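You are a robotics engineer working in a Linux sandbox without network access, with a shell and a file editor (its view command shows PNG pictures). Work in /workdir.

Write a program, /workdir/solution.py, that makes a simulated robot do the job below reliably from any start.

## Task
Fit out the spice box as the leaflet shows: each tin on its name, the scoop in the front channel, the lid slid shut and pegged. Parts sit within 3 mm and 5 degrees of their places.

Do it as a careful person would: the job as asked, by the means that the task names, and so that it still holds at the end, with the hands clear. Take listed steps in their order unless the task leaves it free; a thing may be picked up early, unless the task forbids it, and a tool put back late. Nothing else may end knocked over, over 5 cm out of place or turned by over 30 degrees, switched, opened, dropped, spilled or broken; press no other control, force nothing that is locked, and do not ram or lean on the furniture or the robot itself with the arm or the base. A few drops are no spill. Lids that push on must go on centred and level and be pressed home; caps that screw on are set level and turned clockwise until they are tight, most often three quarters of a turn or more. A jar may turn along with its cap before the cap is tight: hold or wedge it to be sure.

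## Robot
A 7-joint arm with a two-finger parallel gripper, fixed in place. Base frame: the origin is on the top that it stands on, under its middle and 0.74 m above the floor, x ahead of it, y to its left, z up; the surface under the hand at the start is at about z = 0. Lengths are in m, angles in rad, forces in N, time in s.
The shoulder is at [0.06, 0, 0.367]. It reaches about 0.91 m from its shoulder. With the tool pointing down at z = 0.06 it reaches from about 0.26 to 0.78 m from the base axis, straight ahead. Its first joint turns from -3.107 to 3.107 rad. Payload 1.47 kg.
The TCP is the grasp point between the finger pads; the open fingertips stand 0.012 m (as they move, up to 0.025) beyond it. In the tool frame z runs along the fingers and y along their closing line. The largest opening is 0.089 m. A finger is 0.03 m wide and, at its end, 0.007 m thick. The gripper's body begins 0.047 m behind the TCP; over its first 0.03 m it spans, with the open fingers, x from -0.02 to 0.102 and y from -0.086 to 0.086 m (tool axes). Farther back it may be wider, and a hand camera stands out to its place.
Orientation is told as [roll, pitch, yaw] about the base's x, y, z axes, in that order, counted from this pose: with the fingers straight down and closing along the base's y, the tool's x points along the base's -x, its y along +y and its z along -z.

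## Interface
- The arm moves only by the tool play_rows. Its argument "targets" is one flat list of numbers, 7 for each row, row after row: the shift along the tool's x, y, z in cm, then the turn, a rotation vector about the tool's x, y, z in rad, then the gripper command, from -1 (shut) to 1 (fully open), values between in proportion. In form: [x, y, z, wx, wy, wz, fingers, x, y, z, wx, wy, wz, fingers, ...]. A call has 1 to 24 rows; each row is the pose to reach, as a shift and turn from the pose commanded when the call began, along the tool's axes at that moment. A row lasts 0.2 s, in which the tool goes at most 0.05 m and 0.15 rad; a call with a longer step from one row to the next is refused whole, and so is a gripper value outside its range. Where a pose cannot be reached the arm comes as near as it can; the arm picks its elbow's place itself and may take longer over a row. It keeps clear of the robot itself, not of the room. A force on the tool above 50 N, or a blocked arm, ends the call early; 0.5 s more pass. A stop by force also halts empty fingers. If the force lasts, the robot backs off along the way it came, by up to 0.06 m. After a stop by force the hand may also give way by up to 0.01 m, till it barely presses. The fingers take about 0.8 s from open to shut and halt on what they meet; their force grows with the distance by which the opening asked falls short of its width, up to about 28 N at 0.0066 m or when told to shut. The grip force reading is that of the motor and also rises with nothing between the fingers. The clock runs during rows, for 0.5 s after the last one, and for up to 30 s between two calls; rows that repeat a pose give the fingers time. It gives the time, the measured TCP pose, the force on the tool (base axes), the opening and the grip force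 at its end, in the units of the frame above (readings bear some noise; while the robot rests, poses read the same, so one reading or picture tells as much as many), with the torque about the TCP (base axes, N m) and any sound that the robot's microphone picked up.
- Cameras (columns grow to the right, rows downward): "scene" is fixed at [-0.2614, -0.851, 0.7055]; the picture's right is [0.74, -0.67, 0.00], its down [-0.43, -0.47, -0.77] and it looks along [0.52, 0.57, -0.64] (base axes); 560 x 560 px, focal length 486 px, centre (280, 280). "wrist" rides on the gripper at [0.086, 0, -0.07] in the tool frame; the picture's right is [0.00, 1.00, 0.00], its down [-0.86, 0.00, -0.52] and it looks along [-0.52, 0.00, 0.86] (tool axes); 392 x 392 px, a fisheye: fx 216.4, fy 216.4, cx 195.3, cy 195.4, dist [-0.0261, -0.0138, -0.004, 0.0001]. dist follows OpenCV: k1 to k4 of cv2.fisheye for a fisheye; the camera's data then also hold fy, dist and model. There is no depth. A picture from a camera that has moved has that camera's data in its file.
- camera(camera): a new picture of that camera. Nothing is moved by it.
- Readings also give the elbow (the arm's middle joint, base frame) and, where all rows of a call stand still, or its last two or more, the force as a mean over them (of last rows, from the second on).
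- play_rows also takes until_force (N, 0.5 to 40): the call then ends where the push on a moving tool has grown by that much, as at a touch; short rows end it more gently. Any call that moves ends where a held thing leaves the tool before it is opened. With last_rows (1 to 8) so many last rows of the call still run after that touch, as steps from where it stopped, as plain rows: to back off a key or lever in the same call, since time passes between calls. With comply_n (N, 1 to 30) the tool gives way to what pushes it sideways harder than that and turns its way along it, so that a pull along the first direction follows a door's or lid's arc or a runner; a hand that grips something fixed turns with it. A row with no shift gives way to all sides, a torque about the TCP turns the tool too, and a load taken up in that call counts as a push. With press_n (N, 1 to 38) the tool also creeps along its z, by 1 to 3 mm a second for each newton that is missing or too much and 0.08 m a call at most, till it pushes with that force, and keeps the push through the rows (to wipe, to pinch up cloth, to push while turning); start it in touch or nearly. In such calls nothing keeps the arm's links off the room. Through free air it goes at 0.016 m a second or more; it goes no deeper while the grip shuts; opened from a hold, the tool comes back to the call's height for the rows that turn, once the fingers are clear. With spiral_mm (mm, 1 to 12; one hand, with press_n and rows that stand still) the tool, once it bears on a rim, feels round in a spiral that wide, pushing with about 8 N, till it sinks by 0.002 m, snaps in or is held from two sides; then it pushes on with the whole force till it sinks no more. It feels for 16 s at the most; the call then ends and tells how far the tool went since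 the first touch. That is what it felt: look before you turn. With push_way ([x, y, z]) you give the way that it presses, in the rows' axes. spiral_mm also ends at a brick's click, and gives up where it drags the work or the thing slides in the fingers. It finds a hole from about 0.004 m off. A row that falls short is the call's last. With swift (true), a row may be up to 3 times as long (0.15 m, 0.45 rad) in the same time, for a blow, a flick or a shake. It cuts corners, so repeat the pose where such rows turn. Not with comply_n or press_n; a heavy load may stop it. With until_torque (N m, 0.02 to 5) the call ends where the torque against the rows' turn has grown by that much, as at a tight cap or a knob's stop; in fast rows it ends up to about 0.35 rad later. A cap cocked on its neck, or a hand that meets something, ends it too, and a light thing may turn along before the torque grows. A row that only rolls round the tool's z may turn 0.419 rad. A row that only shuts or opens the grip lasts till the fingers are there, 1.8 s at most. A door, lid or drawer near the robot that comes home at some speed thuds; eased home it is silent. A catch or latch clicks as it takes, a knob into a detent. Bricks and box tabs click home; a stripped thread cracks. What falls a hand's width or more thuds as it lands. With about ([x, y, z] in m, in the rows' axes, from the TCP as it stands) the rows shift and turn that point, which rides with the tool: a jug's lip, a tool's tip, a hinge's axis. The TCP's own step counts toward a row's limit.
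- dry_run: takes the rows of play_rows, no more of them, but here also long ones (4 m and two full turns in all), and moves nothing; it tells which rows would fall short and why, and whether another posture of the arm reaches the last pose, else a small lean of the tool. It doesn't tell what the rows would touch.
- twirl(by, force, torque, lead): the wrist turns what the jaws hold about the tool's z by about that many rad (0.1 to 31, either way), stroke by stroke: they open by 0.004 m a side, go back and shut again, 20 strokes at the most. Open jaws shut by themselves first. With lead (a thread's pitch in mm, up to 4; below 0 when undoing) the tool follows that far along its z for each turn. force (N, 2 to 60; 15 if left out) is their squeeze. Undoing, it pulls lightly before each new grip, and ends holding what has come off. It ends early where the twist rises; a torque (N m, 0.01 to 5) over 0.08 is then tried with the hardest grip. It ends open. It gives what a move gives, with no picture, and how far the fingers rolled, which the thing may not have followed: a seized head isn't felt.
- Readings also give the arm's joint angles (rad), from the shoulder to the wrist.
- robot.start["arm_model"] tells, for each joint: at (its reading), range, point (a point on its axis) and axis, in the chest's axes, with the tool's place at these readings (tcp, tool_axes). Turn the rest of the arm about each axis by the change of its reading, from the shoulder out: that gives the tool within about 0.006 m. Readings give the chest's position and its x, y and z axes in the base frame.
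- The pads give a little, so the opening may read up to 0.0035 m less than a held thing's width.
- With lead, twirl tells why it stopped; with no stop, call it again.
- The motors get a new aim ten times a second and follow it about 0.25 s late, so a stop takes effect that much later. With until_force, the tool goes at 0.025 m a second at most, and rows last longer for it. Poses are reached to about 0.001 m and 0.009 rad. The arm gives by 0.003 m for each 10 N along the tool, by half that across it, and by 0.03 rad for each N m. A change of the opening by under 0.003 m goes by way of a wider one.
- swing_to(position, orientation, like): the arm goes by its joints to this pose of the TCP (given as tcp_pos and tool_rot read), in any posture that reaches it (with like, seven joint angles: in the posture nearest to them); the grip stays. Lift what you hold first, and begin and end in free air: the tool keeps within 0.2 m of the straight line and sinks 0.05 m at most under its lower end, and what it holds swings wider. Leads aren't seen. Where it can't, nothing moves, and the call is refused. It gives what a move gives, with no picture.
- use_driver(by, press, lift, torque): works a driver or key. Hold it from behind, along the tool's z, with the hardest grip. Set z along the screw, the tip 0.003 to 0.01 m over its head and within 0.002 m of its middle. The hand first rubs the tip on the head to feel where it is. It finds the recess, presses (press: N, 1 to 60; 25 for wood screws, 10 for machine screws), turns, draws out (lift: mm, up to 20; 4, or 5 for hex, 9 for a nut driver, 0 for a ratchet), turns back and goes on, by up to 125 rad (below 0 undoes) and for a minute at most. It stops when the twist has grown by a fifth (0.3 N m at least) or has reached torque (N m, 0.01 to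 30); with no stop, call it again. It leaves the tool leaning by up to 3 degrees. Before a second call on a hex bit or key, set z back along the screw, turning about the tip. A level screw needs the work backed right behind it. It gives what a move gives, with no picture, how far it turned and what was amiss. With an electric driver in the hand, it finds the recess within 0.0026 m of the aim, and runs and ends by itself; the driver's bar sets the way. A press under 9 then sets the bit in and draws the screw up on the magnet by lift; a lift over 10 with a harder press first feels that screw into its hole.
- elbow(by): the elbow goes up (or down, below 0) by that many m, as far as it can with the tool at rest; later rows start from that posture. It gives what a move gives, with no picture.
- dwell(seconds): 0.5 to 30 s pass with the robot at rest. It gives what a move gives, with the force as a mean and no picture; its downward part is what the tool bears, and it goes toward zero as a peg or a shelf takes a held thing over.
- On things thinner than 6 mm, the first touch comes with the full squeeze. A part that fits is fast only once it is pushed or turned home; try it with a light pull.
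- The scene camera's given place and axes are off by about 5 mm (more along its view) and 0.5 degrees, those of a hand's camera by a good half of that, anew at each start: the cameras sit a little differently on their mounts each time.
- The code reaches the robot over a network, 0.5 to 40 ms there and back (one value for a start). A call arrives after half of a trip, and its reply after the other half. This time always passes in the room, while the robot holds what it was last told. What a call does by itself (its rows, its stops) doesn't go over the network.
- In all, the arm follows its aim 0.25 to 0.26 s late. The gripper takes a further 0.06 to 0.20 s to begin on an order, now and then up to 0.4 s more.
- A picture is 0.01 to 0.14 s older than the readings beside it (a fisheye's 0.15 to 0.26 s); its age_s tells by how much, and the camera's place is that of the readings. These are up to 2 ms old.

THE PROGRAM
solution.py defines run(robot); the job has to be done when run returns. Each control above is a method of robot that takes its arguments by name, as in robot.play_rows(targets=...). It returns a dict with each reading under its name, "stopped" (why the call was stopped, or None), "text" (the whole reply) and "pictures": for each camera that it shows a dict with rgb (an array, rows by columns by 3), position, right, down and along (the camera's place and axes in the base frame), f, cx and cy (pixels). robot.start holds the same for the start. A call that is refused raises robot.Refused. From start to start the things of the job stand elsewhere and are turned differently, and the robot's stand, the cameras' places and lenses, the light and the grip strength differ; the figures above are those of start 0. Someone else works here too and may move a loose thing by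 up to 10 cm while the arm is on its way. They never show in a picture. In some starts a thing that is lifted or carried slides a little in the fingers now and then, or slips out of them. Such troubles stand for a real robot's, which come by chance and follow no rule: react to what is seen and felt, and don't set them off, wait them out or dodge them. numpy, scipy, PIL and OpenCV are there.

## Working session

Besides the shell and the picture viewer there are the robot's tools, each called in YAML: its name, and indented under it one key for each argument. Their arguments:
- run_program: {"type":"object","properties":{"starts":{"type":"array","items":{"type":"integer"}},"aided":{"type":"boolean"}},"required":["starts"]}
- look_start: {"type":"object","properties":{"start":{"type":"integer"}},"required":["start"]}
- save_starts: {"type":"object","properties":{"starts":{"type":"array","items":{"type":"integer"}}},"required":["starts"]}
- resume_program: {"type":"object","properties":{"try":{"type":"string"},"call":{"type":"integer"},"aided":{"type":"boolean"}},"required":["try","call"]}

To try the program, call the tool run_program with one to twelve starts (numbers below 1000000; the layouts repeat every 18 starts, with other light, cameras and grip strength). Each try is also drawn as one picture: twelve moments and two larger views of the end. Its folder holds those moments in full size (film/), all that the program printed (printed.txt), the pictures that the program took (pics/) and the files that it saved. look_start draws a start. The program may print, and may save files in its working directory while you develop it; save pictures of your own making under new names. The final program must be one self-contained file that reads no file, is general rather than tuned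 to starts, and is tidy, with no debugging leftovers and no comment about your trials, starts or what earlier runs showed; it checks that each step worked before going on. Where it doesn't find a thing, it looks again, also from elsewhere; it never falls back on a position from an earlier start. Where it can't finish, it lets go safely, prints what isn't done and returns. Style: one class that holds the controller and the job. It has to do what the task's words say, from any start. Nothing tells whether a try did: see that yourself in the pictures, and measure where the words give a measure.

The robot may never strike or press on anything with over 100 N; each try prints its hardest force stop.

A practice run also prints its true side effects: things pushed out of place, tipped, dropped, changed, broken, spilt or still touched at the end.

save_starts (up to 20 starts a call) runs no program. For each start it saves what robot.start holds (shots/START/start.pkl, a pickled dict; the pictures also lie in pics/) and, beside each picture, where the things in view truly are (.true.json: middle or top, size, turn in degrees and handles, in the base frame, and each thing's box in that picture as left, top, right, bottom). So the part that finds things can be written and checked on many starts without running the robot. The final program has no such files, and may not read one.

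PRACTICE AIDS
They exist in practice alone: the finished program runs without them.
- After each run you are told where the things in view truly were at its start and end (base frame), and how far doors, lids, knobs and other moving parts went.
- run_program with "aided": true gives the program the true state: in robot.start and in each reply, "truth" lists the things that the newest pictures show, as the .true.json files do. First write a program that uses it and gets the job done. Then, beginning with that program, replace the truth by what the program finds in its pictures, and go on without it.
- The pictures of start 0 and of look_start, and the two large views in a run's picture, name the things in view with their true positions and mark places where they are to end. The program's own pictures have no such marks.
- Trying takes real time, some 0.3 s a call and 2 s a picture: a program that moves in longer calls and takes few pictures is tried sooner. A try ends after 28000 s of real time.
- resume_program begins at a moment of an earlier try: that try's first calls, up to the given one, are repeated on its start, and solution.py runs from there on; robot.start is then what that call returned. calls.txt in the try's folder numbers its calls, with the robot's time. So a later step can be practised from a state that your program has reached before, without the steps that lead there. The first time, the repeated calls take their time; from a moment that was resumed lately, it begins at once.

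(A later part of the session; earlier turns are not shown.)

```bash
cd /workdir && cat src/find.py
```

```text
    # ----------------------------------------------------------------- looking

    def look(self):
        self.state = self.robot.dwell(seconds=0.6)
        return self.develop(self.robot.camera(camera='wrist')['pictures']['wrist'], self.hand, self.state['width'])

    def look_at(self, point, yaw, height, slant=10, aside=0.0):
        """A picture of a point, taken with the hand at a height and near a yaw; close to the robot the hand leans outward."""
        def stand(turn, lean):
            pivot = frame(point, bearing(point))
            T = frame((*point[:2], height), yaw + turn * DEG) @ frame((0.086 - (height + 0.07 - point[2]) * np.tan(slant * DEG), aside, 0))
            T = pivot @ mm(pitch=lean) @ inv(pivot) @ T
            wrist = (T @ mm(z=250))[:3, 3]
            shift = (wrist[:2] - AXIS) * (np.clip(radius(wrist), 0.24, 0.68) / radius(wrist) - 1)
            T[:3, 3] = (*T[:2, 3] + shift, max(height, self.ceiling + 0.02))
            while self.collides(T, self.opening, self.room + [ROBOT], 0.02):
                T[2, 3] += 0.02
            return self.strain(T) + abs(turn) / 90 + lean / 15 + 25 * np.linalg.norm(shift) + 20 * T[2, 3], T

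        self.opening = self.opening if self.held else OPEN
        self.travel(min((stand(*way) for way in product(range(-180, 180, 20), (0, 12, 24))), key=first)[1])
        return self.look()

    def survey(self, out=0.33):
        """Pictures of the whole table from high up; the arm starts on them with its elbow up and its joints unwound."""
        self.fingers(OPEN)
        self.go(frame((0, 0, max(0, 0.36 - self.hand[2, 3]))) @ self.hand)
        ways = np.array([60, 20, -20, -60]) * DEG * np.copysign(1, self.hand[1, 3])
        self.unwind(ways, out)
        views = []
        for way in ways:
            stand = frame(perch(way, out), way + np.pi, 0.45)
            if not self.collides(stand, OPEN, self.room, 0.005):
                self.travel(stand)
                views.append(self.look())
        return views

    def ground(self, views, paints, z):
        """For a grid of places at a height: the most and the mean that the views show of some paints, 0.4 if unseen."""
        grid = np.stack(np.meshgrid(np.arange(-0.15, 0.9, 0.004), np.arange(-0.9, 0.9, 0.004), [z], indexing='ij'), -1)[:, :, 0]
        seen = np.array([self.in_sight(v, grid, self.room) for v in views])
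        shown = np.array([self.sample(sum(v.paint[p] for p in paints), self.project(v, grid)) for v in views]) * seen
        return grid, shown.max(0), (shown.sum(0) + 0.04) / (seen.sum(0) + 0.1)

    @staticmethod
    def best_rectangle(grid, votes, centre, cell):
        """The frame of the rectangle round a centre that gathers the most votes, and its spans in mm; cell is in mm too."""
        def rectangle(yaw):
            T = frame(centre, yaw * DEG)
            sums = np.histogram2d(*apply(inv(T), grid).reshape(-1, 3).T[:2], 240, [(-120 * cell * MM, 120 * cell * MM)] * 2, weights=votes.ravel())[0]
            spans = [(100, 140)] * 2
            for axis in (0, 1, 0, 1):
                total = np.cumsum(np.moveaxis(sums, axis, 0)[:, slice(*spans[1 - axis])].sum(1))
                spans[axis] = (total[:100].argmin() + 1, total[140:].argmax() + 141)
            return sums[slice(*spans[0]), slice(*spans[1])].sum(), T, cell * (np.array(spans) - 120)

        rough = max(range(0, 90, 4), key=lambda yaw: rectangle(yaw)[0])
        return max(map(rectangle, range(rough - 3, rough + 4)), key=first)[1:]

    def find_walls(self, views):
        """Fit a rectangle to the table's top, and take walls to stand on its edges but for the robot's own."""
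        grid, _, shown = self.ground(views, ('table',), 0.003)
        T, ((x0, x1), (y0, y1)) = self.best_rectangle(grid, shown - 0.4, self.box[:3, 3], 10)
        edges = [T @ mm(yaw=yaw) @ mm(far) for yaw, far in ((0, x1), (90, y1), (180, -x0), (270, -y0))]
        self.room += [(WALL, edge) for edge in edges if apply(inv(edge), np.r_[AXIS, 0])[0] < -0.3]

    def find_boards(self, views):
        """Fit a rectangle to each of the two boards that the parts lie on."""
        grid, _, shown = self.ground(views, ('board',), 0.01)
        shown[(np.abs(apply(inv(self.box), grid)[..., :2]) < (0.11, 0.095)).all(2)] = 0
        mask = cv2.morphologyEx((shown > 0.45).astype(np.uint8), cv2.MORPH_OPEN, np.ones((2, 2)))
        outlines = cv2.findContours(cv2.morphologyEx(mask, cv2.MORPH_CLOSE, np.ones((7, 7))), cv2.RETR_EXTERNAL, cv2.CHAIN_APPROX_SIMPLE)[0]
        votes = mask - self.ground(views, ('table',), 0.01)[1] - 0.1
        self.boards = []
        for contour in sorted((c for c in outlines if cv2.contourArea(c) > 500), key=cv2.contourArea)[::-1][:2]:
            col, row = cv2.minAreaRect(contour)[0]
            T, spans = self.best_rectangle(grid, votes, grid[round(row), round(col)] * (1, 1, 0), 2)
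            self.boards.append((slab(*np.ptp(spans, axis=1) / 2, 9), T @ mm(*spans.mean(1))))

    def free_table(self, views, without=None):
        """A function that tells how far points are from anything that stands on the table."""
        grid, shown, _ = self.ground(views, ('table', 'black'), 0.003)
        free = cv2.medianBlur((shown > 0.5).astype(np.uint8), 3)
        under = (np.abs(apply(inv(self.box), grid)[..., :2]) < (0.101, 0.086)).all(2)
        free[under] = without == 'box'
        room = cv2.distanceTransform(cv2.morphologyEx(free, cv2.MORPH_CLOSE, np.ones((3, 3))), cv2.DIST_L2, 5) * 0.004

        def gap(points):
            i, j = np.moveaxis(np.round((points[..., :2] - grid[0, 0, :2]) / 0.004).astype(int), -1, 0)
            return room[np.clip(i, 0, room.shape[0] - 1), np.clip(j, 0, room.shape[1] - 1)]
        return gap

    def contents(self):
        """What may hide an edge in or near the box."""
        things = [(model, self.box @ T) for model, T in self.fitted]
        return things + ([(grown(SHAPES[self.held], 0.002), self.hand @ self.carried)] if self.held else [])

    def box_alone(self, model, view, middle):
        """The box's pose as one picture shows it, whatever the error in the camera's mount."""
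        T = self.scan(model, np.eye(4), [view], middle, 0.12, 0.003, most=1)[0][1]
        ray = self.eye(view) - T[:3, 3]
        fits = [self.fit(model, frame(ray / ray[2] * rise * MM) @ T, [view], (5, 5, 5, 0.5, 0.5, 3), reaches=(4, 3, 2, 1.5)) for rise in range(-16, 17, 8)]
        return max(fits, key=lambda pose: self.support(model, pose, [view])[0])

    def calibrate(self, middle):
        """Correct the camera's mount by pictures of the empty box from all round; returns the box's pose and the pictures."""
        model = SHAPES['empty box']
        views = [self.look_at(middle, bearing(middle) + turn * DEG, z, slant)
                 for turn, z, slant in ((60, 0.2, 12), (130, 0.16, 25), (180, 0.24, 8), (230, 0.16, 12), (300, 0.2, 25))]
        poses = [self.box_alone(model, view, middle) for view in views]
        agree = [k for k, T in enumerate(poses) if np.linalg.norm((T - poses[-1])[:2, 3]) < 0.035 and turn_of(inv(T) @ poses[-1]) < 0.07]
        if len(agree) < 4:
            raise Trouble('the pictures of the box do not agree')
        views, level = [views[k] for k in agree], frame(poses[-1][:3, 3] * (1, 1, 0), angles(poses[-1])[0])
        return self.fit(model, level, views, (10, 10, 0, 0, 0, 3), reaches=(3, 3, 2, 1.5, 1.5), singly=[poses[k] for k in agree]), views

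    def find_box(self, views):
        """Find the box in a survey and measure its pose from close by; the first time, the camera is calibrated on it."""
        model = SHAPES['box' if self.fitted else 'empty box']
        for _, guess in self.scan(model, np.eye(4), views, (0.36, 0), 0.6, 0.004, self.room, most=2):
            if not self.room:
                self.room = [(SHAPES['leaflet'], T) for mark, T in
                             self.scan(SHAPES['leaflet'], np.eye(4), views, guess[:2, 3], 0.55, 0.008, most=1) if mark > 0.12]
            middle, before = guess[:3, 3] + (0, 0, 0.04), (self.box, self.mount)
            if self.box is None:
                self.box, close = self.calibrate(middle)
            else:
                self.box = self.facing(guess)
                close = [self.look_at(middle, bearing(middle) + np.pi, 0.24, 8)]
                self.track_box(close[0])
            if self.support(model, self.box, close, self.contents())[0] > 0.7:
                return
            self.box, self.mount = before
        raise Trouble('the box was not found')

    def facing(self, T):
        """A pose found for the box, turned to face the way that the box did before."""
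        return min(T, T @ mm(yaw=180), key=lambda pose: turn_of(inv(self.box) @ pose))

    def track_box(self, view):
        """Bring the box's pose up to date from a picture; False if it does not show the box near where it was."""
        model, before, fits = SHAPES['box'], self.box, []
        for reach in (0, 0.03, 0.13):
            if reach:
                self.box = before
                found = self.scan(model, np.eye(4), [view], before[:2, 3], reach, 0.0025, self.contents()[len(self.fitted):], most=1)
                self.box = self.facing(found[0][1])
            self.box = self.fit(model, self.box, [view], (3, 3, 0, 0, 0, 2), self.contents(), reaches=(4, 3, 2, 1.5))
            # Edges both along and across have to agree; those out of sight are trusted only if the box has stayed put.
            ways = [self.hits(running(model, axis), self.box, [view], self.contents()) for axis in (0, 1)]
            mark = min((sum(hits) + 2.2 * (not reach)) / (len(hits) + 3) for hits in ways) - 0.1 * bool(reach)
            fits.append((mark * (sum(map(len, ways)) >= 12), self.box))
            if fits[-1][0] > 0.7:
                break
        mark, T = max(fits, key=first)
        self.box = T if mark > 0.58 else before
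        return mark > 0.58

    def see_box(self, view):
        """Track the box, from higher up if need be; False if the hand had to move for it."""
        if self.track_box(view):
            return True
        for height in (0.22, 0.3):
            # The lid would hide the box from right above it.
            if self.held == 'lid':
                self.move(mm(z=40) @ self.hand)
            if self.track_box(self.look() if self.held == 'lid' else self.look_at(self.box[:3, 3], angles(self.hand)[0], height, 5)):
                return False
        if self.held:
            raise Trouble('the box is no longer in sight')
        self.find_box(self.survey())
        return False

    def take_stock(self, views):
        """Find the boards in a survey and take nearer pictures of each."""
        self.find_boards(views)
        self.overview, self.emptied, self.parked = views + self.view_boards(), [], []

    def view_boards(self):
        middles = sorted((T[:3, 3] for _, T in self.boards), key=lambda p: np.linalg.norm(p - self.hand[:3, 3]))
        return [self.look_at(middle, bearing(middle) + turn * DEG, 0.26, 12) for middle in middles for turn in (125, 235)]

    def known(self):
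        """All that stands in a known place and may hide a loose part."""
        return self.room + [(SHAPES['box'], self.box)] + self.contents()

    def levels(self, name, point, reach):
        """The heights in mm of the flat tops that a part may rest on within reach of a point."""
        boxed = (np.abs(apply(inv(self.box), point)[:2]) < np.array([0.095, 0.08]) + reach).all()
        off = min([(np.abs(apply(inv(T), point)[:2]) - board.blocks[0, 1, :2]).max() for board, T in self.boards] or [0])
        return (([16, 10] if name == 'scoop' else [10]) * int(boxed or off < reach + 0.06) + [0] * int(off > -reach - 0.02)
                + {'scoop': [38], 'lid': [58.1, 69], 'peg': [63.1]}.get(name, []) * int(boxed))

    def mark(self, name, T, views):
        """How well the pictures bear a part's pose out; 0 for a pose inside the table, the box or a part that is fitted already."""
        model, inner = SHAPES[name], apply(inv(self.box) @ T, SHAPES[name].middle)
        if apply(T, model.hull)[:, 2].min() < -0.003 or within(apply(T, model.spots[0][0]), self.known(), 0.0005).mean() > 0.25:
            return 0.0
        if name == 'peg' and (np.abs(inner[:2]) < (0.093, 0.078)).all() and (inner[2] < 0.06 or np.hypot(*inner[:2]) < 0.02):
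            return 0.0
        edges, paints = self.support(model, T, views, self.known())
        # Two short dividers that stand in line look much like the long one.
        if name == 'long divider' and any(self.support(SHAPES['short divider'], T @ mm(x), views, self.known())[0] > edges + 0.03 for x in (-28.3, 28.3)):
            return 0.0
        # The box and the shadows on a board have much the same paint as a divider.
        return edges ** 3 * paints ** 0.25 if name in DIVIDERS else edges * paints

    def refine(self, name, T, views):
        """The mark and the best fit near a rough pose; the part keeps its height and its lean."""
        model, upright = SHAPES[name], tilt_of(T) < 0.6
        pivot = frame(apply(T, model.middle), angles(T)[0] if upright else 0)
        play = (3, 3, 0, 0, 0, 3 * bool(model.period or tilt_of(T) % np.pi > 0.01))
        starts = [np.eye(4)] + [mm(x, y, yaw=yaw) for x, y, yaw in product((-3, 3), (-3.5, 0, 3.5), (-1.5, 1.5)) if name in DIVIDERS]
        if name == 'lid':
            T = self.hole_last(self.fit(model, T, views, play, self.known(), pivot), views)
        fits = [self.fit(model, pivot @ start @ inv(pivot) @ T, views, play, self.known(), pivot, (4, 3, 2, 1.5)) for start in starts]
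        return max(((self.mark(name, T, views), T) for T in fits), key=first)

    def spot(self, name, views, point, reach, rests):
        """The best mark and pose of a part that lies in one of some ways within reach of a point; the right way up is the likeliest."""
        cell = 0.002 if reach > 0.04 else 0.0013
        rough = [guess for rest in rests for guess in self.scan(SHAPES[name], rest, views, point, reach, cell, self.known(), most=2)]
        found = [self.refine(name, T, views) for _, T in sorted(rough, key=first, reverse=True)[:6]]
        mark, T = max(found, key=lambda fit: fit[0] * (1 - 0.18 * (name != 'peg' and tilt_of(fit[1]) > 1)))
        self.note('spot', name, round(mark, 2), T)
        return mark, T

    def along_edges(self, name, views, point):
        """Rough poses of a divider that lies in any way near a point: each has a long edge on an edge that the pictures show."""
        model, out = SHAPES[name], []
        for ends in self.free_edges(views, point, [TABLE, (SHAPES['box'], self.box)] + self.boards + self.contents()):
            way = unit(ends[1] - ends[0])
            spare = max(0, model.hull[:, 0].max() - np.linalg.norm(ends[1] - ends[0]) / 2) / MM
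            line = frame(ends.mean(0), np.arctan2(way[1], way[0]), -np.arcsin(way[2]))
            rolls = np.array([line @ mm(roll=roll) @ mm(0, y, -44) for roll in range(0, 360, 12) for y in (-2.4, 2.4)])
            poses = (rolls[:, None] @ np.array([mm(x) for x in np.linspace(-spare, spare, int(spare / 2) + 1)])).reshape(-1, 4, 4)
            turns = poses[:, :3, :3].transpose(0, 2, 1)
            points = model.mid[::2] @ turns + poses[:, None, :3, 3]
            marks = self.edginess(views, points, unit(model.half[::2]) @ turns).mean((0, 2)) * (points[..., 2].min(1) > -0.004)
            out.append((marks.max(), poses[marks.argmax()]))
        return out

    def inspect(self, name, views, point):
        """The mark and the pose of a part that may lie or lean in any way near a point; the first picture is from above."""
        model, kind, eye = SHAPES[name], KINDS[name], self.eye(views[0])
        resting = self.spot(name, views, point, 0.045, [laid(name, *way, z) for way in RESTS[kind] for z in self.levels(name, point, 0.03)])
        boxed = (np.abs(apply(inv(self.box), point)[:2]) < (0.14, 0.125)).all()
        # The pictures tell little about the lean of a small, shiny part, and outside the box it seldom has one.
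        slight = name in ('scoop', 'peg') and not boxed
        if resting[0] > ({'scoop': 0.5, 'peg': 0.36}[name] if slight else 0.65):
            return resting
        loose = np.array([1, 1, 1, kind != 'scoop', 1, 1])
        guesses = [guess for way in RESTS[kind] + LEANS[kind] for z in [7] + [35, 62] * int(boxed)
                   for guess in self.scan(model, laid(name, *way, z), views[:1], point, 0.045, (1.3 if name == 'peg' else 2.4) * MM, self.known(), most=1)]

        def fitted(T, play, reaches):
            T = self.fit(model, T, views, play * loose, self.known(), frame(apply(T, model.middle), angles(T)[0]), reaches)
            return self.mark(name, T, views), T

        fits = [resting]
        for _, T in sorted(guesses, key=first, reverse=True)[:12]:
            ray = eye - apply(T, model.middle)
            fits += [fitted(frame(ray / ray[2] * rise * MM) @ T, (5, 5, 5, 10, 10, 5), (7, 5, 3, 2)) for rise in (-14, -7, 0, 7, 14, 24)]
        for size in (12, 6, 3):
            best = max(fits, key=first)[1]
            middle = frame(apply(best, model.middle), angles(best)[0])
            starts = [middle @ twist(sign * size * np.repeat([0.5 * MM, DEG], 3) * np.eye(6)[k]) @ inv(middle) @ best
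                      for k in np.flatnonzero(loose) for sign in (-1, 1)]
            starts += [best @ mm(z=2 * model.middle[2] / MM, roll=180)] * (kind in ('divider', 'scoop'))
            fits += [fitted(T, (3, 3, 3, 6, 6, 3), (4, 3, 2, 1.5)) for T in starts]
        mark, best = max(fits, key=first)
        if not model.period:
            best = frame(best[:3, 3], np.arctan2(best[1, 2], best[0, 2]), tilt_of(best))
        mark, best = max(resting, (mark * (0.7 if slight else 0.9), self.hole_last(best, views) if name == 'lid' else best), key=first)
        self.note('inspect', name, round(mark, 2), best)
        return mark, best

    def guesses(self, name, views, centres, reach, most, fallen):
        """Rough poses of a part in wide pictures, the likeliest first, each in a place of its own."""
        model, ways, out = SHAPES[name], RESTS[KINDS[name]], []
        ways, others = (ways, self.known()) if fallen else (ways[:1 + (name == 'peg')], self.room + [(SOLID_BOX, self.box)])
        seen = [apply(pose, model.middle) for other, pose in self.contents() if other is model] + self.emptied * (not fallen)
        seen += [self.box[:3, 3]] * (name == 'peg')
        found = [guess for centre in centres for way in ways for z in {10} | {58.1, 63.1} & set(self.levels(name, centre, reach) * fallen)
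                 for guess in self.scan(model, laid(name, *way, z), views, centre, reach, 0.003 if reach < 0.5 else 0.004, others, 5 + len(seen))]
        for mark, T in sorted(found, key=first, reverse=True):
            middle = apply(T, model.middle)
            walled = within(apply(T, model.spots[0][0]), [(SHAPES['box'] if fallen else SOLID_BOX, self.box)], 0.008).mean() > 0.8
            if len(out) < most and all(np.linalg.norm((middle - p)[:2]) > 0.025 for p in seen) and not (walled and name in DIVIDERS):
                self.note('guess', name, round(mark, 2), T)
                seen.append(middle)
                out.append(T)
        return out

    def glance(self, name, guess):
        """The mark, the pose and a picture of a part that stands near a guess the way that it was laid out."""
        model, ways = SHAPES[name], RESTS[KINDS[name]][:1 + (name == 'peg')]
        point, yaw = apply(guess, model.middle), angles(guess if model.period else self.box)[0]
        yaw = min(yaw, yaw + np.pi, key=lambda a: self.strain(frame(point, a)))
        views = [self.look_at(point, yaw, 0.19 if name == 'lid' else 0.15, 10, {'divider': 0.04, 'scoop': 0.05}.get(KINDS[name], 0))]
        for reach in (0.025, 0.13):
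            mark, T = self.spot(name, views, point, reach, [laid(name, *way, z) for way in ways for z in self.levels(name, point, 0)])
            if mark > 0.45:
                break
        return mark, T if mark > 0.25 else guess, views

    def study(self, name, point):
        """The mark, the pose and three pictures of a part that lies in any way near a point."""
        rise = 0.04 * (name == 'lid') + max(0, point[2] - 0.04)
        views = [self.look_at(point, bearing(point) + turn * DEG, z + rise, slant) for turn, z, slant in ((180, 0.17, 3), (130, 0.14, 27), (230, 0.14, 27))]
        mark, T = self.inspect(name, views, point)
        return mark, self.notches_right(name, T, views) if name in DIVIDERS else T, views

    def leads(self, name):
        """Lists of points near which a part may lie in any way: where it was last, then all over the table."""
        middle = SHAPES[name].middle
        if self.last_seen is not None:
            point, self.last_seen = self.last_seen, None
            wide = self.look_at(point, angles(self.hand)[0], 0.24, 5)
            self.track_box(wide)
            points = [apply(T, middle) for T in self.guesses(name, [wide], [point], 0.17, 2, True)]
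            yield points + [point] if points and np.linalg.norm((points[0] - point)[:2]) < 0.04 else [point] + points
        for out in (0.33, 0.4):
            views = self.survey(out)
            self.find_box(views)
            self.take_stock(views)
            yield [apply(T, middle) for T in self.guesses(name, self.overview, [np.array([0.25, 0, 0])], 0.66, 4, True)]

    def find(self, name):
        """A loose part's pose and the close pictures that show it."""
        model, doubtful = SHAPES[name], []
        if self.standing is not None:
            point = apply(self.standing, model.middle)
            views = [self.look_at(point, bearing(point) + turn * DEG, 0.17, 25) for turn in (130, 230)]
            self.track_box(views[1])
            T = self.fit(model, self.standing, views, (2, 2, 1, 2, 2, 2), self.known(), frame(point), (5, 3, 2, 1.5))
            self.note('standing', self.support(model, T, views, self.known()), T)
            if self.support(model, T, views, self.known())[0] > 0.55:
                return T, views
            self.standing = None
        if self.last_seen is None:
            # The tins' knobs look much like the peg, so it is sought in new pictures.
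            for guess in self.guesses(name, self.view_boards() if name == 'peg' else self.overview, [T[:3, 3] for _, T in self.boards], 0.3, 2, False):
                mark, T, views = self.glance(name, guess)
                if mark > 0.45:
                    return T, views
                doubtful.append(apply(T, model.middle))
        for points in chain([doubtful], self.leads(name)):
            found = [(0,)]
            for point in points:
                found.append(self.study(name, point))
                if found[-1][0] > 0.5:
                    break
            if max(map(first, found)) > 0.36:
                return max(found, key=first)[1:]
        raise Trouble(f'the {name} was not found')
```

```bash
cd /workdir && sed -n 1,360p src/job.py
```

```text
    # ---------------------------------------------------------------- handling

    @staticmethod
    def grasps(name, pose):
        """(cost, the hand's pose in the part's frame) for the ways to take a part that can go on to its place."""
        if name == 'peg' and 1.3 < tilt_of(pose) < 1.85:
            level = inv(pose) @ frame(apply(pose, np.array([0, 0, 29 * MM])), np.arctan2(pose[1, 2], pose[0, 2]))
            return [(0, level @ mm(-10.6, 0, 5.1, pitch=45) @ mm(z=25))]
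        if tilt_of(pose) > (0.55 if name in (*TINS, 'lid') else 0.2):
            return []
        if name == 'long divider':
            return [(0, mm(0, 0, 50, yaw)) for yaw in (0, 180)]
        if name == 'short divider':
            return [(0, mm(yaw=yaw) @ mm(22, 0, 50)) for yaw in (0, 180)]
        if name == 'scoop':
            return [(0.3 * (yaw == 0), mm(-25, 0, 28.5, yaw)) for yaw in (0, 180)]
        if name == 'lid':
            return [(abs(yaw) / 30 + back / 60 + abs(lean) / 12, mm(z=20, yaw=yaw + back, pitch=lean) @ mm(z=16 + abs(lean) / 8))
                    for yaw in range(-30, 31, 15) for back in (0, 180) for lean in (0, -15, 15)]
        if name == 'peg':
            return [(0, mm(z=48, yaw=yaw)) for yaw in range(0, 360, 20)]
        return [(abs(lean) / 10, mm(z=40, yaw=yaw, pitch=lean) @ mm(z=19.5 + abs(lean) / 4)) for yaw in (0, 90, 180, 270) for lean in (0, -12)]

    @staticmethod
    def seats(name, place, grasp):
        """(cost, pose in the box's frame) in which a part may be let go."""
        if name == 'scoop':
            return [(0, place @ mm(55, 1.5, 0) @ mm(pitch=14) @ mm(-55))]
        if name == 'peg' and tilt_of(grasp) > 0.3:
            return [(abs(yaw) / 20, place @ frame(yaw=yaw * DEG - np.arctan2(grasp[1, 2], grasp[0, 2]))) for yaw in (0, -20, 20, -40, 40, -70, 70)]
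        if name == 'peg':
            return [(abs(yaw) / 200, place @ frame(yaw=yaw * DEG - angles(grasp)[0])) for yaw in range(-180, 180, 45)]
        if name in TINS:
            return [(3 * (yaw != 0), place @ mm(yaw=yaw)) for yaw in (0, 90, 180, 270)]
        return [(0, place @ mm(yaw=yaw)) for yaw in (0, 180)[:1 + ('divider' in name)]]

    def awkward(self, T):
        """The cost of taking a part with the hand at a pose; it is high near poses that have failed."""
        tips = T @ mm(z=-20)
        return self.strain(T) + sum(3 for B in self.blocked if np.linalg.norm((B @ mm(z=-20) - tips)[:3, 3]) < 0.012
                                    and tilt_of(inv(B) @ T) < 0.35 and abs(B[:3, 1] @ T[:3, 1]) > 0.9)

    def open_way(self, T, wide, near):
        """Whether the open hand can come down its axis to a pose."""
        return not (self.collides(T, wide, self.room, 0.005) or self.collides(T, wide, [ROBOT], 0.01)
                    or any(self.collides(T @ mm(z=z), wide, near, 0.001) for z in (0, 10, 25, 45)))

    def options(self, name, pose, place, near):
        """(cost, grasp, seat), the best first, for each way to take a part and fit it that looks clear."""
        out, (usual, width, _) = [], JAWS[name]
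        for cost, T in self.grasps(name, pose):
            wide = next((wide for wide in (usual, width + 0.006) if self.open_way(pose @ T, wide, near)), None)
            for extra, seat in self.seats(name, place, T) if wide else ():
                ends = [self.box @ seat @ T] + [self.box @ frame((RUN_UP, 0, 0)) @ seat @ T] * (name == 'lid')
                out.append((cost + extra + (wide < usual) + self.awkward(pose @ T) + sum(map(self.strain, ends))
                            + 0.05 * turn_of(inv(self.hand) @ pose @ T), grip(T, width, wide), seat))
        return sorted((option for option in out if option[0] < 10), key=first)

    @staticmethod
    def landing_costs(name, grasp):
        """The cost of each landing for a part held so: endless where the hand would lean too far or meet the table or the box."""
        costs, poses = landings(name)
        lean = np.arccos(np.clip(poses[:, 2, :3] @ grasp.held[:3, 2], -1, 1)) / DEG
        points = apply(grasp.held, np.vstack([hand_points(grasp.width), hand_points(grasp.wide)]))
        x, z = (points @ poses[:, k, :3].T + poses[:, k, 3] for k in (0, 2))
        walled = ((x > -0.001) & (z < 0.072)).any(0) & (np.abs(poses[:, 2, 0]) > 0.9) & (name in DIVIDERS)
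        drop = np.maximum(0, -z.min(0) / MM)
        return np.where((lean < 76) & (drop < 2.5) & ~walled, costs + (lean / 50) ** 2 + drop / 2, np.inf)

    def regrasps(self, name, pose, near):
        """Ways to take a part that only serve to lay it down better, the best first."""
        model, found = SHAPES[name], []
        pads = [(0, 0, 11), (0.3, 0, 7), (0.6, 0, 4), (0.9, 0, 2.6), (0.6, 8, 7), (0.6, -8, 7), (1.2, 12, 3), (1.2, -12, 3)]
        spares = [(0, 0.02 if on_end(name, pose) else 0.012), (0.6, 0.0065)]
        for (cost, pinch, width, twists), turn in product(pinches(name, pose), range(0, 360, 10)):
            for roll in twists:
                hand, squared = pinch @ mm(roll=roll) @ mm(pitch=turn), pinch @ mm(pitch=turn)
                lean, across = tilt_of(pose @ hand) / DEG, width * (np.cos(roll * DEG) + 0.85 * abs(np.sin(roll * DEG)))
                for flip, (loose, aside, depth), (tight, spare) in product((0, 180), pads, spares) if lean < 58 else ():
                    pad = mm(yaw=flip) @ mm(aside, 0, finger_reach(width) - depth)
                    grasp = grip(hand @ pad, width, round(across + spare, 4), squared @ pad)
                    if apply(pose @ grasp.T, hand_points(grasp.wide))[:, 2].min() > 0:
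                        found.append((cost + loose + tight + abs(roll) / 25 + (lean / 50) ** 2
                                      + self.awkward(pose @ grasp.T) + self.landing_costs(name, grasp).min(), grasp))
        itself = [(model, np.eye(4))]
        for cost, grasp in sorted(found, key=first):
            part = apply(inv(grasp.T), model.hull)
            if (cost < 22 and part[np.abs(part[:, 0] + 0.035) < 0.07, 2].max() < 0.038
                    and not self.collides(grasp.held, grasp.width, itself, -0.001)
                    and not any(self.collides(grasp.T @ mm(z=z), grasp.wide, itself, 0.001) for z in (0, 8, 20))
                    and not any(self.collides(pose @ grasp.T, w, self.known(), 0.0015) for w in (grasp.width, round((grasp.width + grasp.wide) / 2, 4)))
                    and self.open_way(pose @ grasp.T, grasp.wide, near)):
                self.note('regrasp', round(cost, 1), grasp.T, grasp.width, grasp.wide)
                yield grasp

    def neighbours(self, name, pose, views):
        """What stands so near a part that the fingers have to mind it; other loose parts count once it has strayed."""
        near = [TABLE, (SHAPES['box'], self.box)] + self.boards + self.clips + self.contents()
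        point = apply(pose, SHAPES[name].middle)
        loose = {other for other, _ in STEPS[len(self.fitted) + 1:]} if len(views) > 1 else set()
        for other in sorted(loose | ({'block'} if loose or name == 'peg' else set())):
            model, hiding = SHAPES[other], self.known() + [(SHAPES[name], pose)]
            for _, T in self.scan(model, mm(z=16 if other == 'scoop' else 10), views, point, 0.07 + model.hull[:, 0].max(), 0.002, hiding, most=1):
                T = self.fit(model, T, views, (2, 2, 0, 0, 0, 3 * bool(model.period)), hiding)
                if np.prod(self.support(model, T, views, hiding)) > 0.4 and np.linalg.norm((apply(T, model.middle) - point)[:2]) > 0.012:
                    self.note('near', other, T)
                    near.append((model, T))
        return near

    def can_take(self, pose, grasp):
        goal = pose @ grasp.T
        return self.reachable([goal @ mm(z=60), goal @ mm(z=22), goal, frame((0, 0, 0.012)) @ goal], grasp.wide)

    def lettering(self, name, pose, view):
        """A tin's pose turned so that its name reads from -y, as the labels in the box do."""
        ticks = np.arange(-24, 24.1, 0.5)
        top = self.sample(view.rgb, self.project(view, apply(pose, MM * lattice(ticks, ticks, [30]).reshape(97, 97, 3))), cv2.INTER_CUBIC).mean(2)
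        fine = np.abs(top - cv2.GaussianBlur(top, (0, 0), 2.5))
        ink = cv2.morphologyEx(top, cv2.MORPH_BLACKHAT if TINS[name] in ('white', 'yellow') else cv2.MORPH_TOPHAT,
                               cv2.getStructuringElement(cv2.MORPH_ELLIPSE, (11, 11)))

        def band(image, yaw, low, high):
            points = apply(mm(yaw=yaw), lattice(ticks[24:-24], np.arange(low, high + 0.1, 0.5), [0]))
            return self.sample(image, 2 * points[:, 1::-1] + 48, cv2.INTER_CUBIC).reshape(49, -1)

        rough = max(range(0, 360, 2), key=lambda yaw: np.sqrt(np.abs(band(fine, yaw, -16.5, -11.5))).mean())
        return pose @ mm(yaw=max(rough + np.arange(-12, 12.1, 0.5), key=lambda yaw: (np.diff(band(ink, yaw, -19.5, -9).mean(0)) ** 2).sum()))

    def look_again(self, name, pose, views):
        """A part's pose with one more picture, taken from right above it."""
        middle = apply(pose, SHAPES[name].middle)
        rests = [frame((-middle[0], -middle[1], 0)) @ pose]
        if len(views) == 1:
            rests += [laid(name, 90 * (tilt_of(pose) > 1), 0, z) for z in self.levels(name, middle, 0)]
        mark, now = self.spot(name, views + [self.look()], middle, 0.008, rests)
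        if mark < 0.33:
            raise Trouble(f'the {name} is no longer where it was seen')
        spins = (0, 180) if SHAPES[name].period else range(360)
        return min((now @ mm(yaw=spin) for spin in spins), key=lambda T: turn_of(inv(pose) @ T))

    def take(self, name, pose, grasp, views=None):
        """Grip a part; with the pictures that showed it, look once more first."""
        self.opening = grasp.wide
        self.travel(pose @ grasp.T @ mm(z=60))
        pose = self.look_again(name, pose, views) if views else pose
        goal, middle = pose @ grasp.T, apply(pose, SHAPES[name].middle)
        self.last_seen = middle * (1, 1, 0)
        self.blocked.append(goal)
        self.settle(goal @ mm(z=22))
        # Fingertips that go down almost to the top on which the part lies feel for that top, then rise by their arc.
        low = apply(goal, hand_points(grasp.width))[:, 2].min() < apply(pose, SHAPES[name].hull)[:, 2].min() + 0.002
        arc = (finger_reach(grasp.width) - finger_reach(grasp.wide)) * MM
        met = self.touch(goal @ frame((0, 0, -(arc + 0.002) * low)), 3, 0.002)
        if met and (inv(goal) @ self.hand)[2, 3] > 0.003:
            raise Trouble(f'the fingers met something on their way to the {name}')
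        if met:
            self.move(frame((0, 0, arc + 0.0006)) @ self.hand, rest=1)
        elif np.abs((inv(goal) @ self.hand)[:2, 3]).max() > 0.6 * MM:
            self.settle(goal)
        self.fingers(0)
        self.note('grip', name, self.state['width'], inv(goal) @ self.hand, met)
        if not grasp.width - 0.002 < self.state['width'] < grasp.width + 0.005:
            raise Trouble(f'the fingers did not close on the {name}')
        # The pads centre and square the part, so only the hand's miss along their faces counts.
        miss = inv(goal) @ self.hand
        self.gripped = self.carried = inv(grasp.held @ frame(miss[:3, 3] * (1, 0, 1), pitch=angles(miss)[1]))
        self.held, self.grasp, self.blocked = name, grasp, []
        self.last_seen, self.standing, self.ceiling = None, None, 0.0
        self.emptied.append(middle)
        self.parked = [p for p in self.parked if np.linalg.norm((p - middle)[:2]) > 0.06]

    def lift(self):
        """Draw the part just taken out of its holder, giving way to any push from the side, and bring it out from under the robot's plate."""
        rise = 24 if self.held == 'peg' else 14
        top = self.hand[2, 3] + rise * MM
        for _ in range(6):
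            push = np.array(self.state['ft_force']) * (1, 1, 0)
            if np.linalg.norm(push) > 2.5:
                self.note('relieve', push)
                self.move(mm(*0.15 * push) @ self.hand, rest=1)
            if not self.touch(frame((0, 0, top - self.hand[2, 3])) @ self.hand, 8, 0.004):
                break
        else:
            self.let_go(self.grasp.wide)
            raise Trouble('the part does not come free')
        up = mm(z=40 - rise) @ self.hand
        self.move(up if tilt_of(up) < 0.1 or plate_gap(up[None, :3, 3]) > 0.09 else self.hand @ mm(z=40 - rise), step=0.015)
        out = frame((*0.01 * (self.hand[:2, 3] - AXIS) / radius(self.hand[:3, 3]), 0))
        clear = self.hand
        while plate_gap(apply(clear, self.load())) < 0.012 or (self.held == 'lid' and radius(clear[:3, 3]) < 0.21):
            clear = out @ clear
        self.move(clear, step=0.015)

    def check_hold(self, view):
        """Measure how a tin, the lid or the peg sits in the fingers now; it may have slid down or swung between the pads."""
        model, pivot = SHAPES[self.held], frame((view.hand @ mm(z=-18))[:3, 3], angles(view.hand)[0])
        play = {'peg': (0.3, 0.3, 2, 0.5, 0.7, 0), 'lid': (0.7, 0.7, 2, 2, 3, 2)}.get(self.held, (0.4, 0.4, 2, 0.7, 2, 0))

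        def fitted(start):
            T = self.fit(model, pivot @ start @ inv(pivot) @ view.hand @ self.gripped, [view], play, pivot=pivot)
            return self.support(model, T, [view])[0], inv(view.hand) @ T

        mark, self.carried = fitted(np.eye(4))
        spin = max(range(-40, 41, 4), key=lambda yaw: fitted(mm(yaw=yaw))[0]) if self.held == 'lid' and mark < 0.65 else 0
        swings = (0,) if self.held == 'peg' else (0, -4, 4, -9, 9)
        slid = max((fitted(mm(z=z, pitch=pitch) @ mm(yaw=spin)) for z in (0, -3, -6, -9) for pitch in swings), key=first)
        self.note('hold', self.held, round(mark, 2), mm(z=18) @ self.carried @ inv(self.gripped) @ mm(z=-18),
                  round(slid[0], 2), mm(z=18) @ slid[1] @ inv(self.gripped) @ mm(z=-18))
        if self.held == 'lid' and slid[0] < 0.45:
            raise Trouble('the lid has shifted in the fingers')
        if slid[0] > mark + 0.12:
            self.gripped = self.carried = slid[1]

    def hand_for(self, pose):
        """The hand's pose that puts the held part at a pose in the box's frame."""
        return self.box @ pose @ inv(self.carried)

    def held_pose(self):
        """The held part's pose in the box's frame."""
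        return inv(self.box) @ self.hand @ self.carried

    def line_up(self, pose):
        """Bring the held part to a pose in the box's frame, measuring both the box and the hold there."""
        for _ in range(4):
            self.travel(self.hand_for(pose))
            view = self.look()
            if self.held in (*TINS, 'lid', 'peg'):
                self.check_hold(view)
            if self.see_box(view) and np.linalg.norm((self.hand_for(pose) - self.hand)[:3, 3]) < 0.008:
                return
        raise Trouble('the box keeps moving')

    def depth_left(self, seat):
        return self.held_pose()[2, 3] - seat[2, 3]

    def let_go(self, opening=None):
        name = self.part_with()
        self.fingers(opening or JAWS[name][2])
        self.move(self.hand @ mm(z=20), step=0.008)
        self.move(self.hand @ mm(z=25) if opening else frame((0, 0, 0.05)) @ self.hand)

    def clearings(self, name, rest):
        """(cost, pose) for a part let go in some way on free table; a divider on end is to lean on a wall of the box."""
        model, gap = SHAPES[name], self.free_table(self.overview)
        if on_end(name, rest):
            walls = [self.box @ mm(yaw=yaw) @ mm(-4 - (80.5 if yaw % 180 else 95.5), y) for yaw in range(0, 360, 90) for y in (-45, -20, 20, 45)]
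            return [(8 * (gap(apply(T, MM * lattice([-18], (-24, 0, 24), [0]))).min() < 0.003), T @ rest) for T in walls]
        size = np.linalg.norm((model.hull - model.middle)[:, :2], axis=1).max()
        spots = lattice(np.arange(0, 0.7, 0.02), np.arange(-0.6, 0.6, 0.02), [0])
        room = np.min([gap(spots)] + [np.linalg.norm((spots - p)[:, :2], axis=1) - 0.05 for p in self.parked], axis=0)
        costs = 60 * np.maximum(0, size + 0.05 - room) + 1.5 * np.linalg.norm(spots - self.hand[:3, 3], axis=1)
        costs[(radius(spots) < 0.27) | (radius(spots) > 0.55) | (plate_gap(spots[:, None]) < size + 0.04)] = np.inf
        out = []
        for _ in range(5):
            spot = spots[costs.argmin()]
            out += [(costs.min(), frame(spot, yaw * DEG) @ rest) for yaw in range(0, 360, 20)]
            costs[np.linalg.norm(spots - spot, axis=1) < 0.08] = np.inf
        return out

    def parking(self, name, place):
        """A pose on the table for the held part, in reach of the hand as it holds it now and as it will take it next."""
        costs, rests, near = self.landing_costs(name, self.grasp), landings(name)[1], [(SOLID_BOX, self.box)]
        tall = near + [(slab(*model.blocks[0, 1, :2] / MM, 58), T) for model, T in self.boards]

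        def cost(T):
            goal = T @ inv(self.carried)
            yaw, pitch, roll = angles(goal)
            if self.grasps(name, T):
                ahead = min([option[0] for option in self.options(name, T, place, near)] + [10])
            else:
                later = T @ mm(40 * T[2, 0], 0, 22, pitch=45 * T[2, 0]) @ mm(z=15) if on_end(name, T) else frame(goal[:3, 3], yaw, -pitch, -roll)
                ahead = min(self.strain(later @ mm(yaw=yaw)) + 10 * self.collides(later @ mm(yaw=yaw), self.grasp.wide, self.room, 0.01) for yaw in (0, 180))
            return (self.strain(goal) + ahead + 3 * self.collides(goal, self.grasp.wide, tall, 0.005)
                    + 30 * (not self.open_way(goal, self.grasp.wide, near) or self.collides(goal, self.grasp.wide, self.room, 0.02, self.load())))

        for k in np.argsort(costs)[:min(6, np.isfinite(costs).sum())]:
            for mark, T in sorted(((extra + cost(T), T) for extra, T in self.clearings(name, rests[k])), key=first)[:8]:
                goal = T @ inv(self.carried)
                if mark < 25 and self.reachable([frame((0, 0, 0.04)) @ goal, goal, goal @ mm(z=45)], self.opening):
                    self.note('park', round(costs[k], 1), round(mark, 1), T, goal)
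                    return T
        raise Trouble(f'found no place to lay the {name} down')

    def set_aside(self, name, place):
        """Put the held part down in the best way that its grasp allows."""
        for _ in range(3):
            pose = self.parking(name, place)
            goal = pose @ inv(self.carried)
            self.travel(frame((0, 0, max(0.03, self.clear_height(goal) - goal[2, 3]))) @ goal)
            self.touch(frame((0, 0, -0.012)) @ goal, 1.5, 0.003)
            if self.hand[2, 3] - goal[2, 3] < 0.016:
                break
            self.parked.append(apply(pose, SHAPES[name].middle))
        else:
            raise Trouble(f'something is in the way wherever the {name} is to be laid down')
        if 'divider' in name and tilt_of(pose) < 0.1:
            self.touch(frame((0, 0, -0.006)) @ self.hand, 4, 0.002)
        elif on_end(name, pose):
            self.move(mm(z=1.5) @ self.hand)
            lean = pose[:2, 0] * pose[2, 0]
            self.touch(mm(*10 * lean / np.linalg.norm(lean)) @ self.hand, 0.7, 0.001)
            self.touch(mm(z=-4) @ self.hand, 0.7, 0.001)
        self.note('laid', self.hand @ self.carried)
        pose = self.hand @ self.carried
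        self.let_go(self.grasp.width + 0.012)
        if on_end(name, pose):
            self.standing, self.ceiling = pose, apply(pose, SHAPES[name].hull)[:, 2].max() + 0.02

    def drag_clear(self, name, pose, near):
        """Hook the shut fingers behind a part that cannot be gripped where it lies, and draw it toward free room."""
        model = SHAPES[name]
        hull, middle = apply(pose, model.hull), apply(pose, model.middle)
        low, top = hull[:, 2].min(), hull[:, 2].max()
        beside = [thing for thing in near + self.room if not within(np.array([[*middle[:2], low - 0.004]]), [thing], 0)[0]]

        def crowding(yaw):
            way = [hull + far * frame(yaw=yaw)[:3, 0] for far in (0.015, 0.035, 0.055)]
            return (sum(within(points, beside, margin).mean() for points in way for margin in (0, 0.012, 0.03))
                    + 60 * max(0, 0.08 - plate_gap(way[-1])))

        yaws = sorted(np.arange(0, 360, 20) * DEG, key=crowding)[:3]
        for z, yaw, lean in product((max(top - 0.009, low + 0.001), top - 0.003), yaws, (0, 15, 30, 36, 42)):
            start = frame((*middle[:2], z), yaw)
            hooks = [start @ mm(-back, pitch=lean) @ mm(-15, 0, finger_reach(0), 180) for back in range(4, 60, 2)]
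            hook = next((mm(*-2 * start[:3, 0]) @ T for T in hooks if self.open_way(T, 0.0, near + [(model, pose)])), None)
            if hook is not None and self.reachable([mm(z=7) @ hook @ mm(z=50), mm(z=7) @ hook, hook], 0.0):
                break
        else:
            raise Trouble(f'found no way to take the {name}')
        self.opening, self.last_seen = 0.0, (middle + 0.04 * start[:3, 0]) * (1, 1, 0)
        self.travel(mm(z=7) @ hook @ mm(z=50))
        self.settle(mm(z=7) @ hook @ mm(z=15))
        if self.touch(mm(z=7) @ hook, 2, 0.002) or self.touch(hook, 2, 0.002):
            self.move(mm(z=1) @ self.hand)
        self.note('hook', hook, self.hand)
        self.touch(mm(*55 * start[:3, 0]) @ self.hand, 8)
        self.move(mm(*-4 * start[:3, 0]) @ self.hand @ mm(z=40), step=0.012)

    def fetch(self, name, place):
        """Find a part and take it in a way that suits its place, turning it over first if need be; returns its seat."""
        pose, views = self.find(name)
        if name in CLIPS and len(views) == 1 and pose[2, 3] > 0.008:
            self.clips.append((CLIPS[name], pose))
        for _ in range(6):
            near = self.neighbours(name, pose, views)
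            pose = self.lettering(name, pose, views[0]) if name in TINS and tilt_of(pose) < 0.55 else pose
            for cost, grasp, seat in self.options(name, pose, place, near)[:8]:
                if self.can_take(pose, grasp):
                    self.note('take', name, round(cost, 1), pose @ grasp.T)
                    self.take(name, pose, grasp, views)
                    if not self.in_groove():
                        self.lift()
                    return seat
            grasp = next((g for g in islice(self.regrasps(name, pose, near), 60) if self.can_take(pose, g)), None)
            if grasp:
                self.take(name, pose, grasp)
                self.lift()
                self.set_aside(name, place)
            else:
                self.drag_clear(name, pose, near)
```

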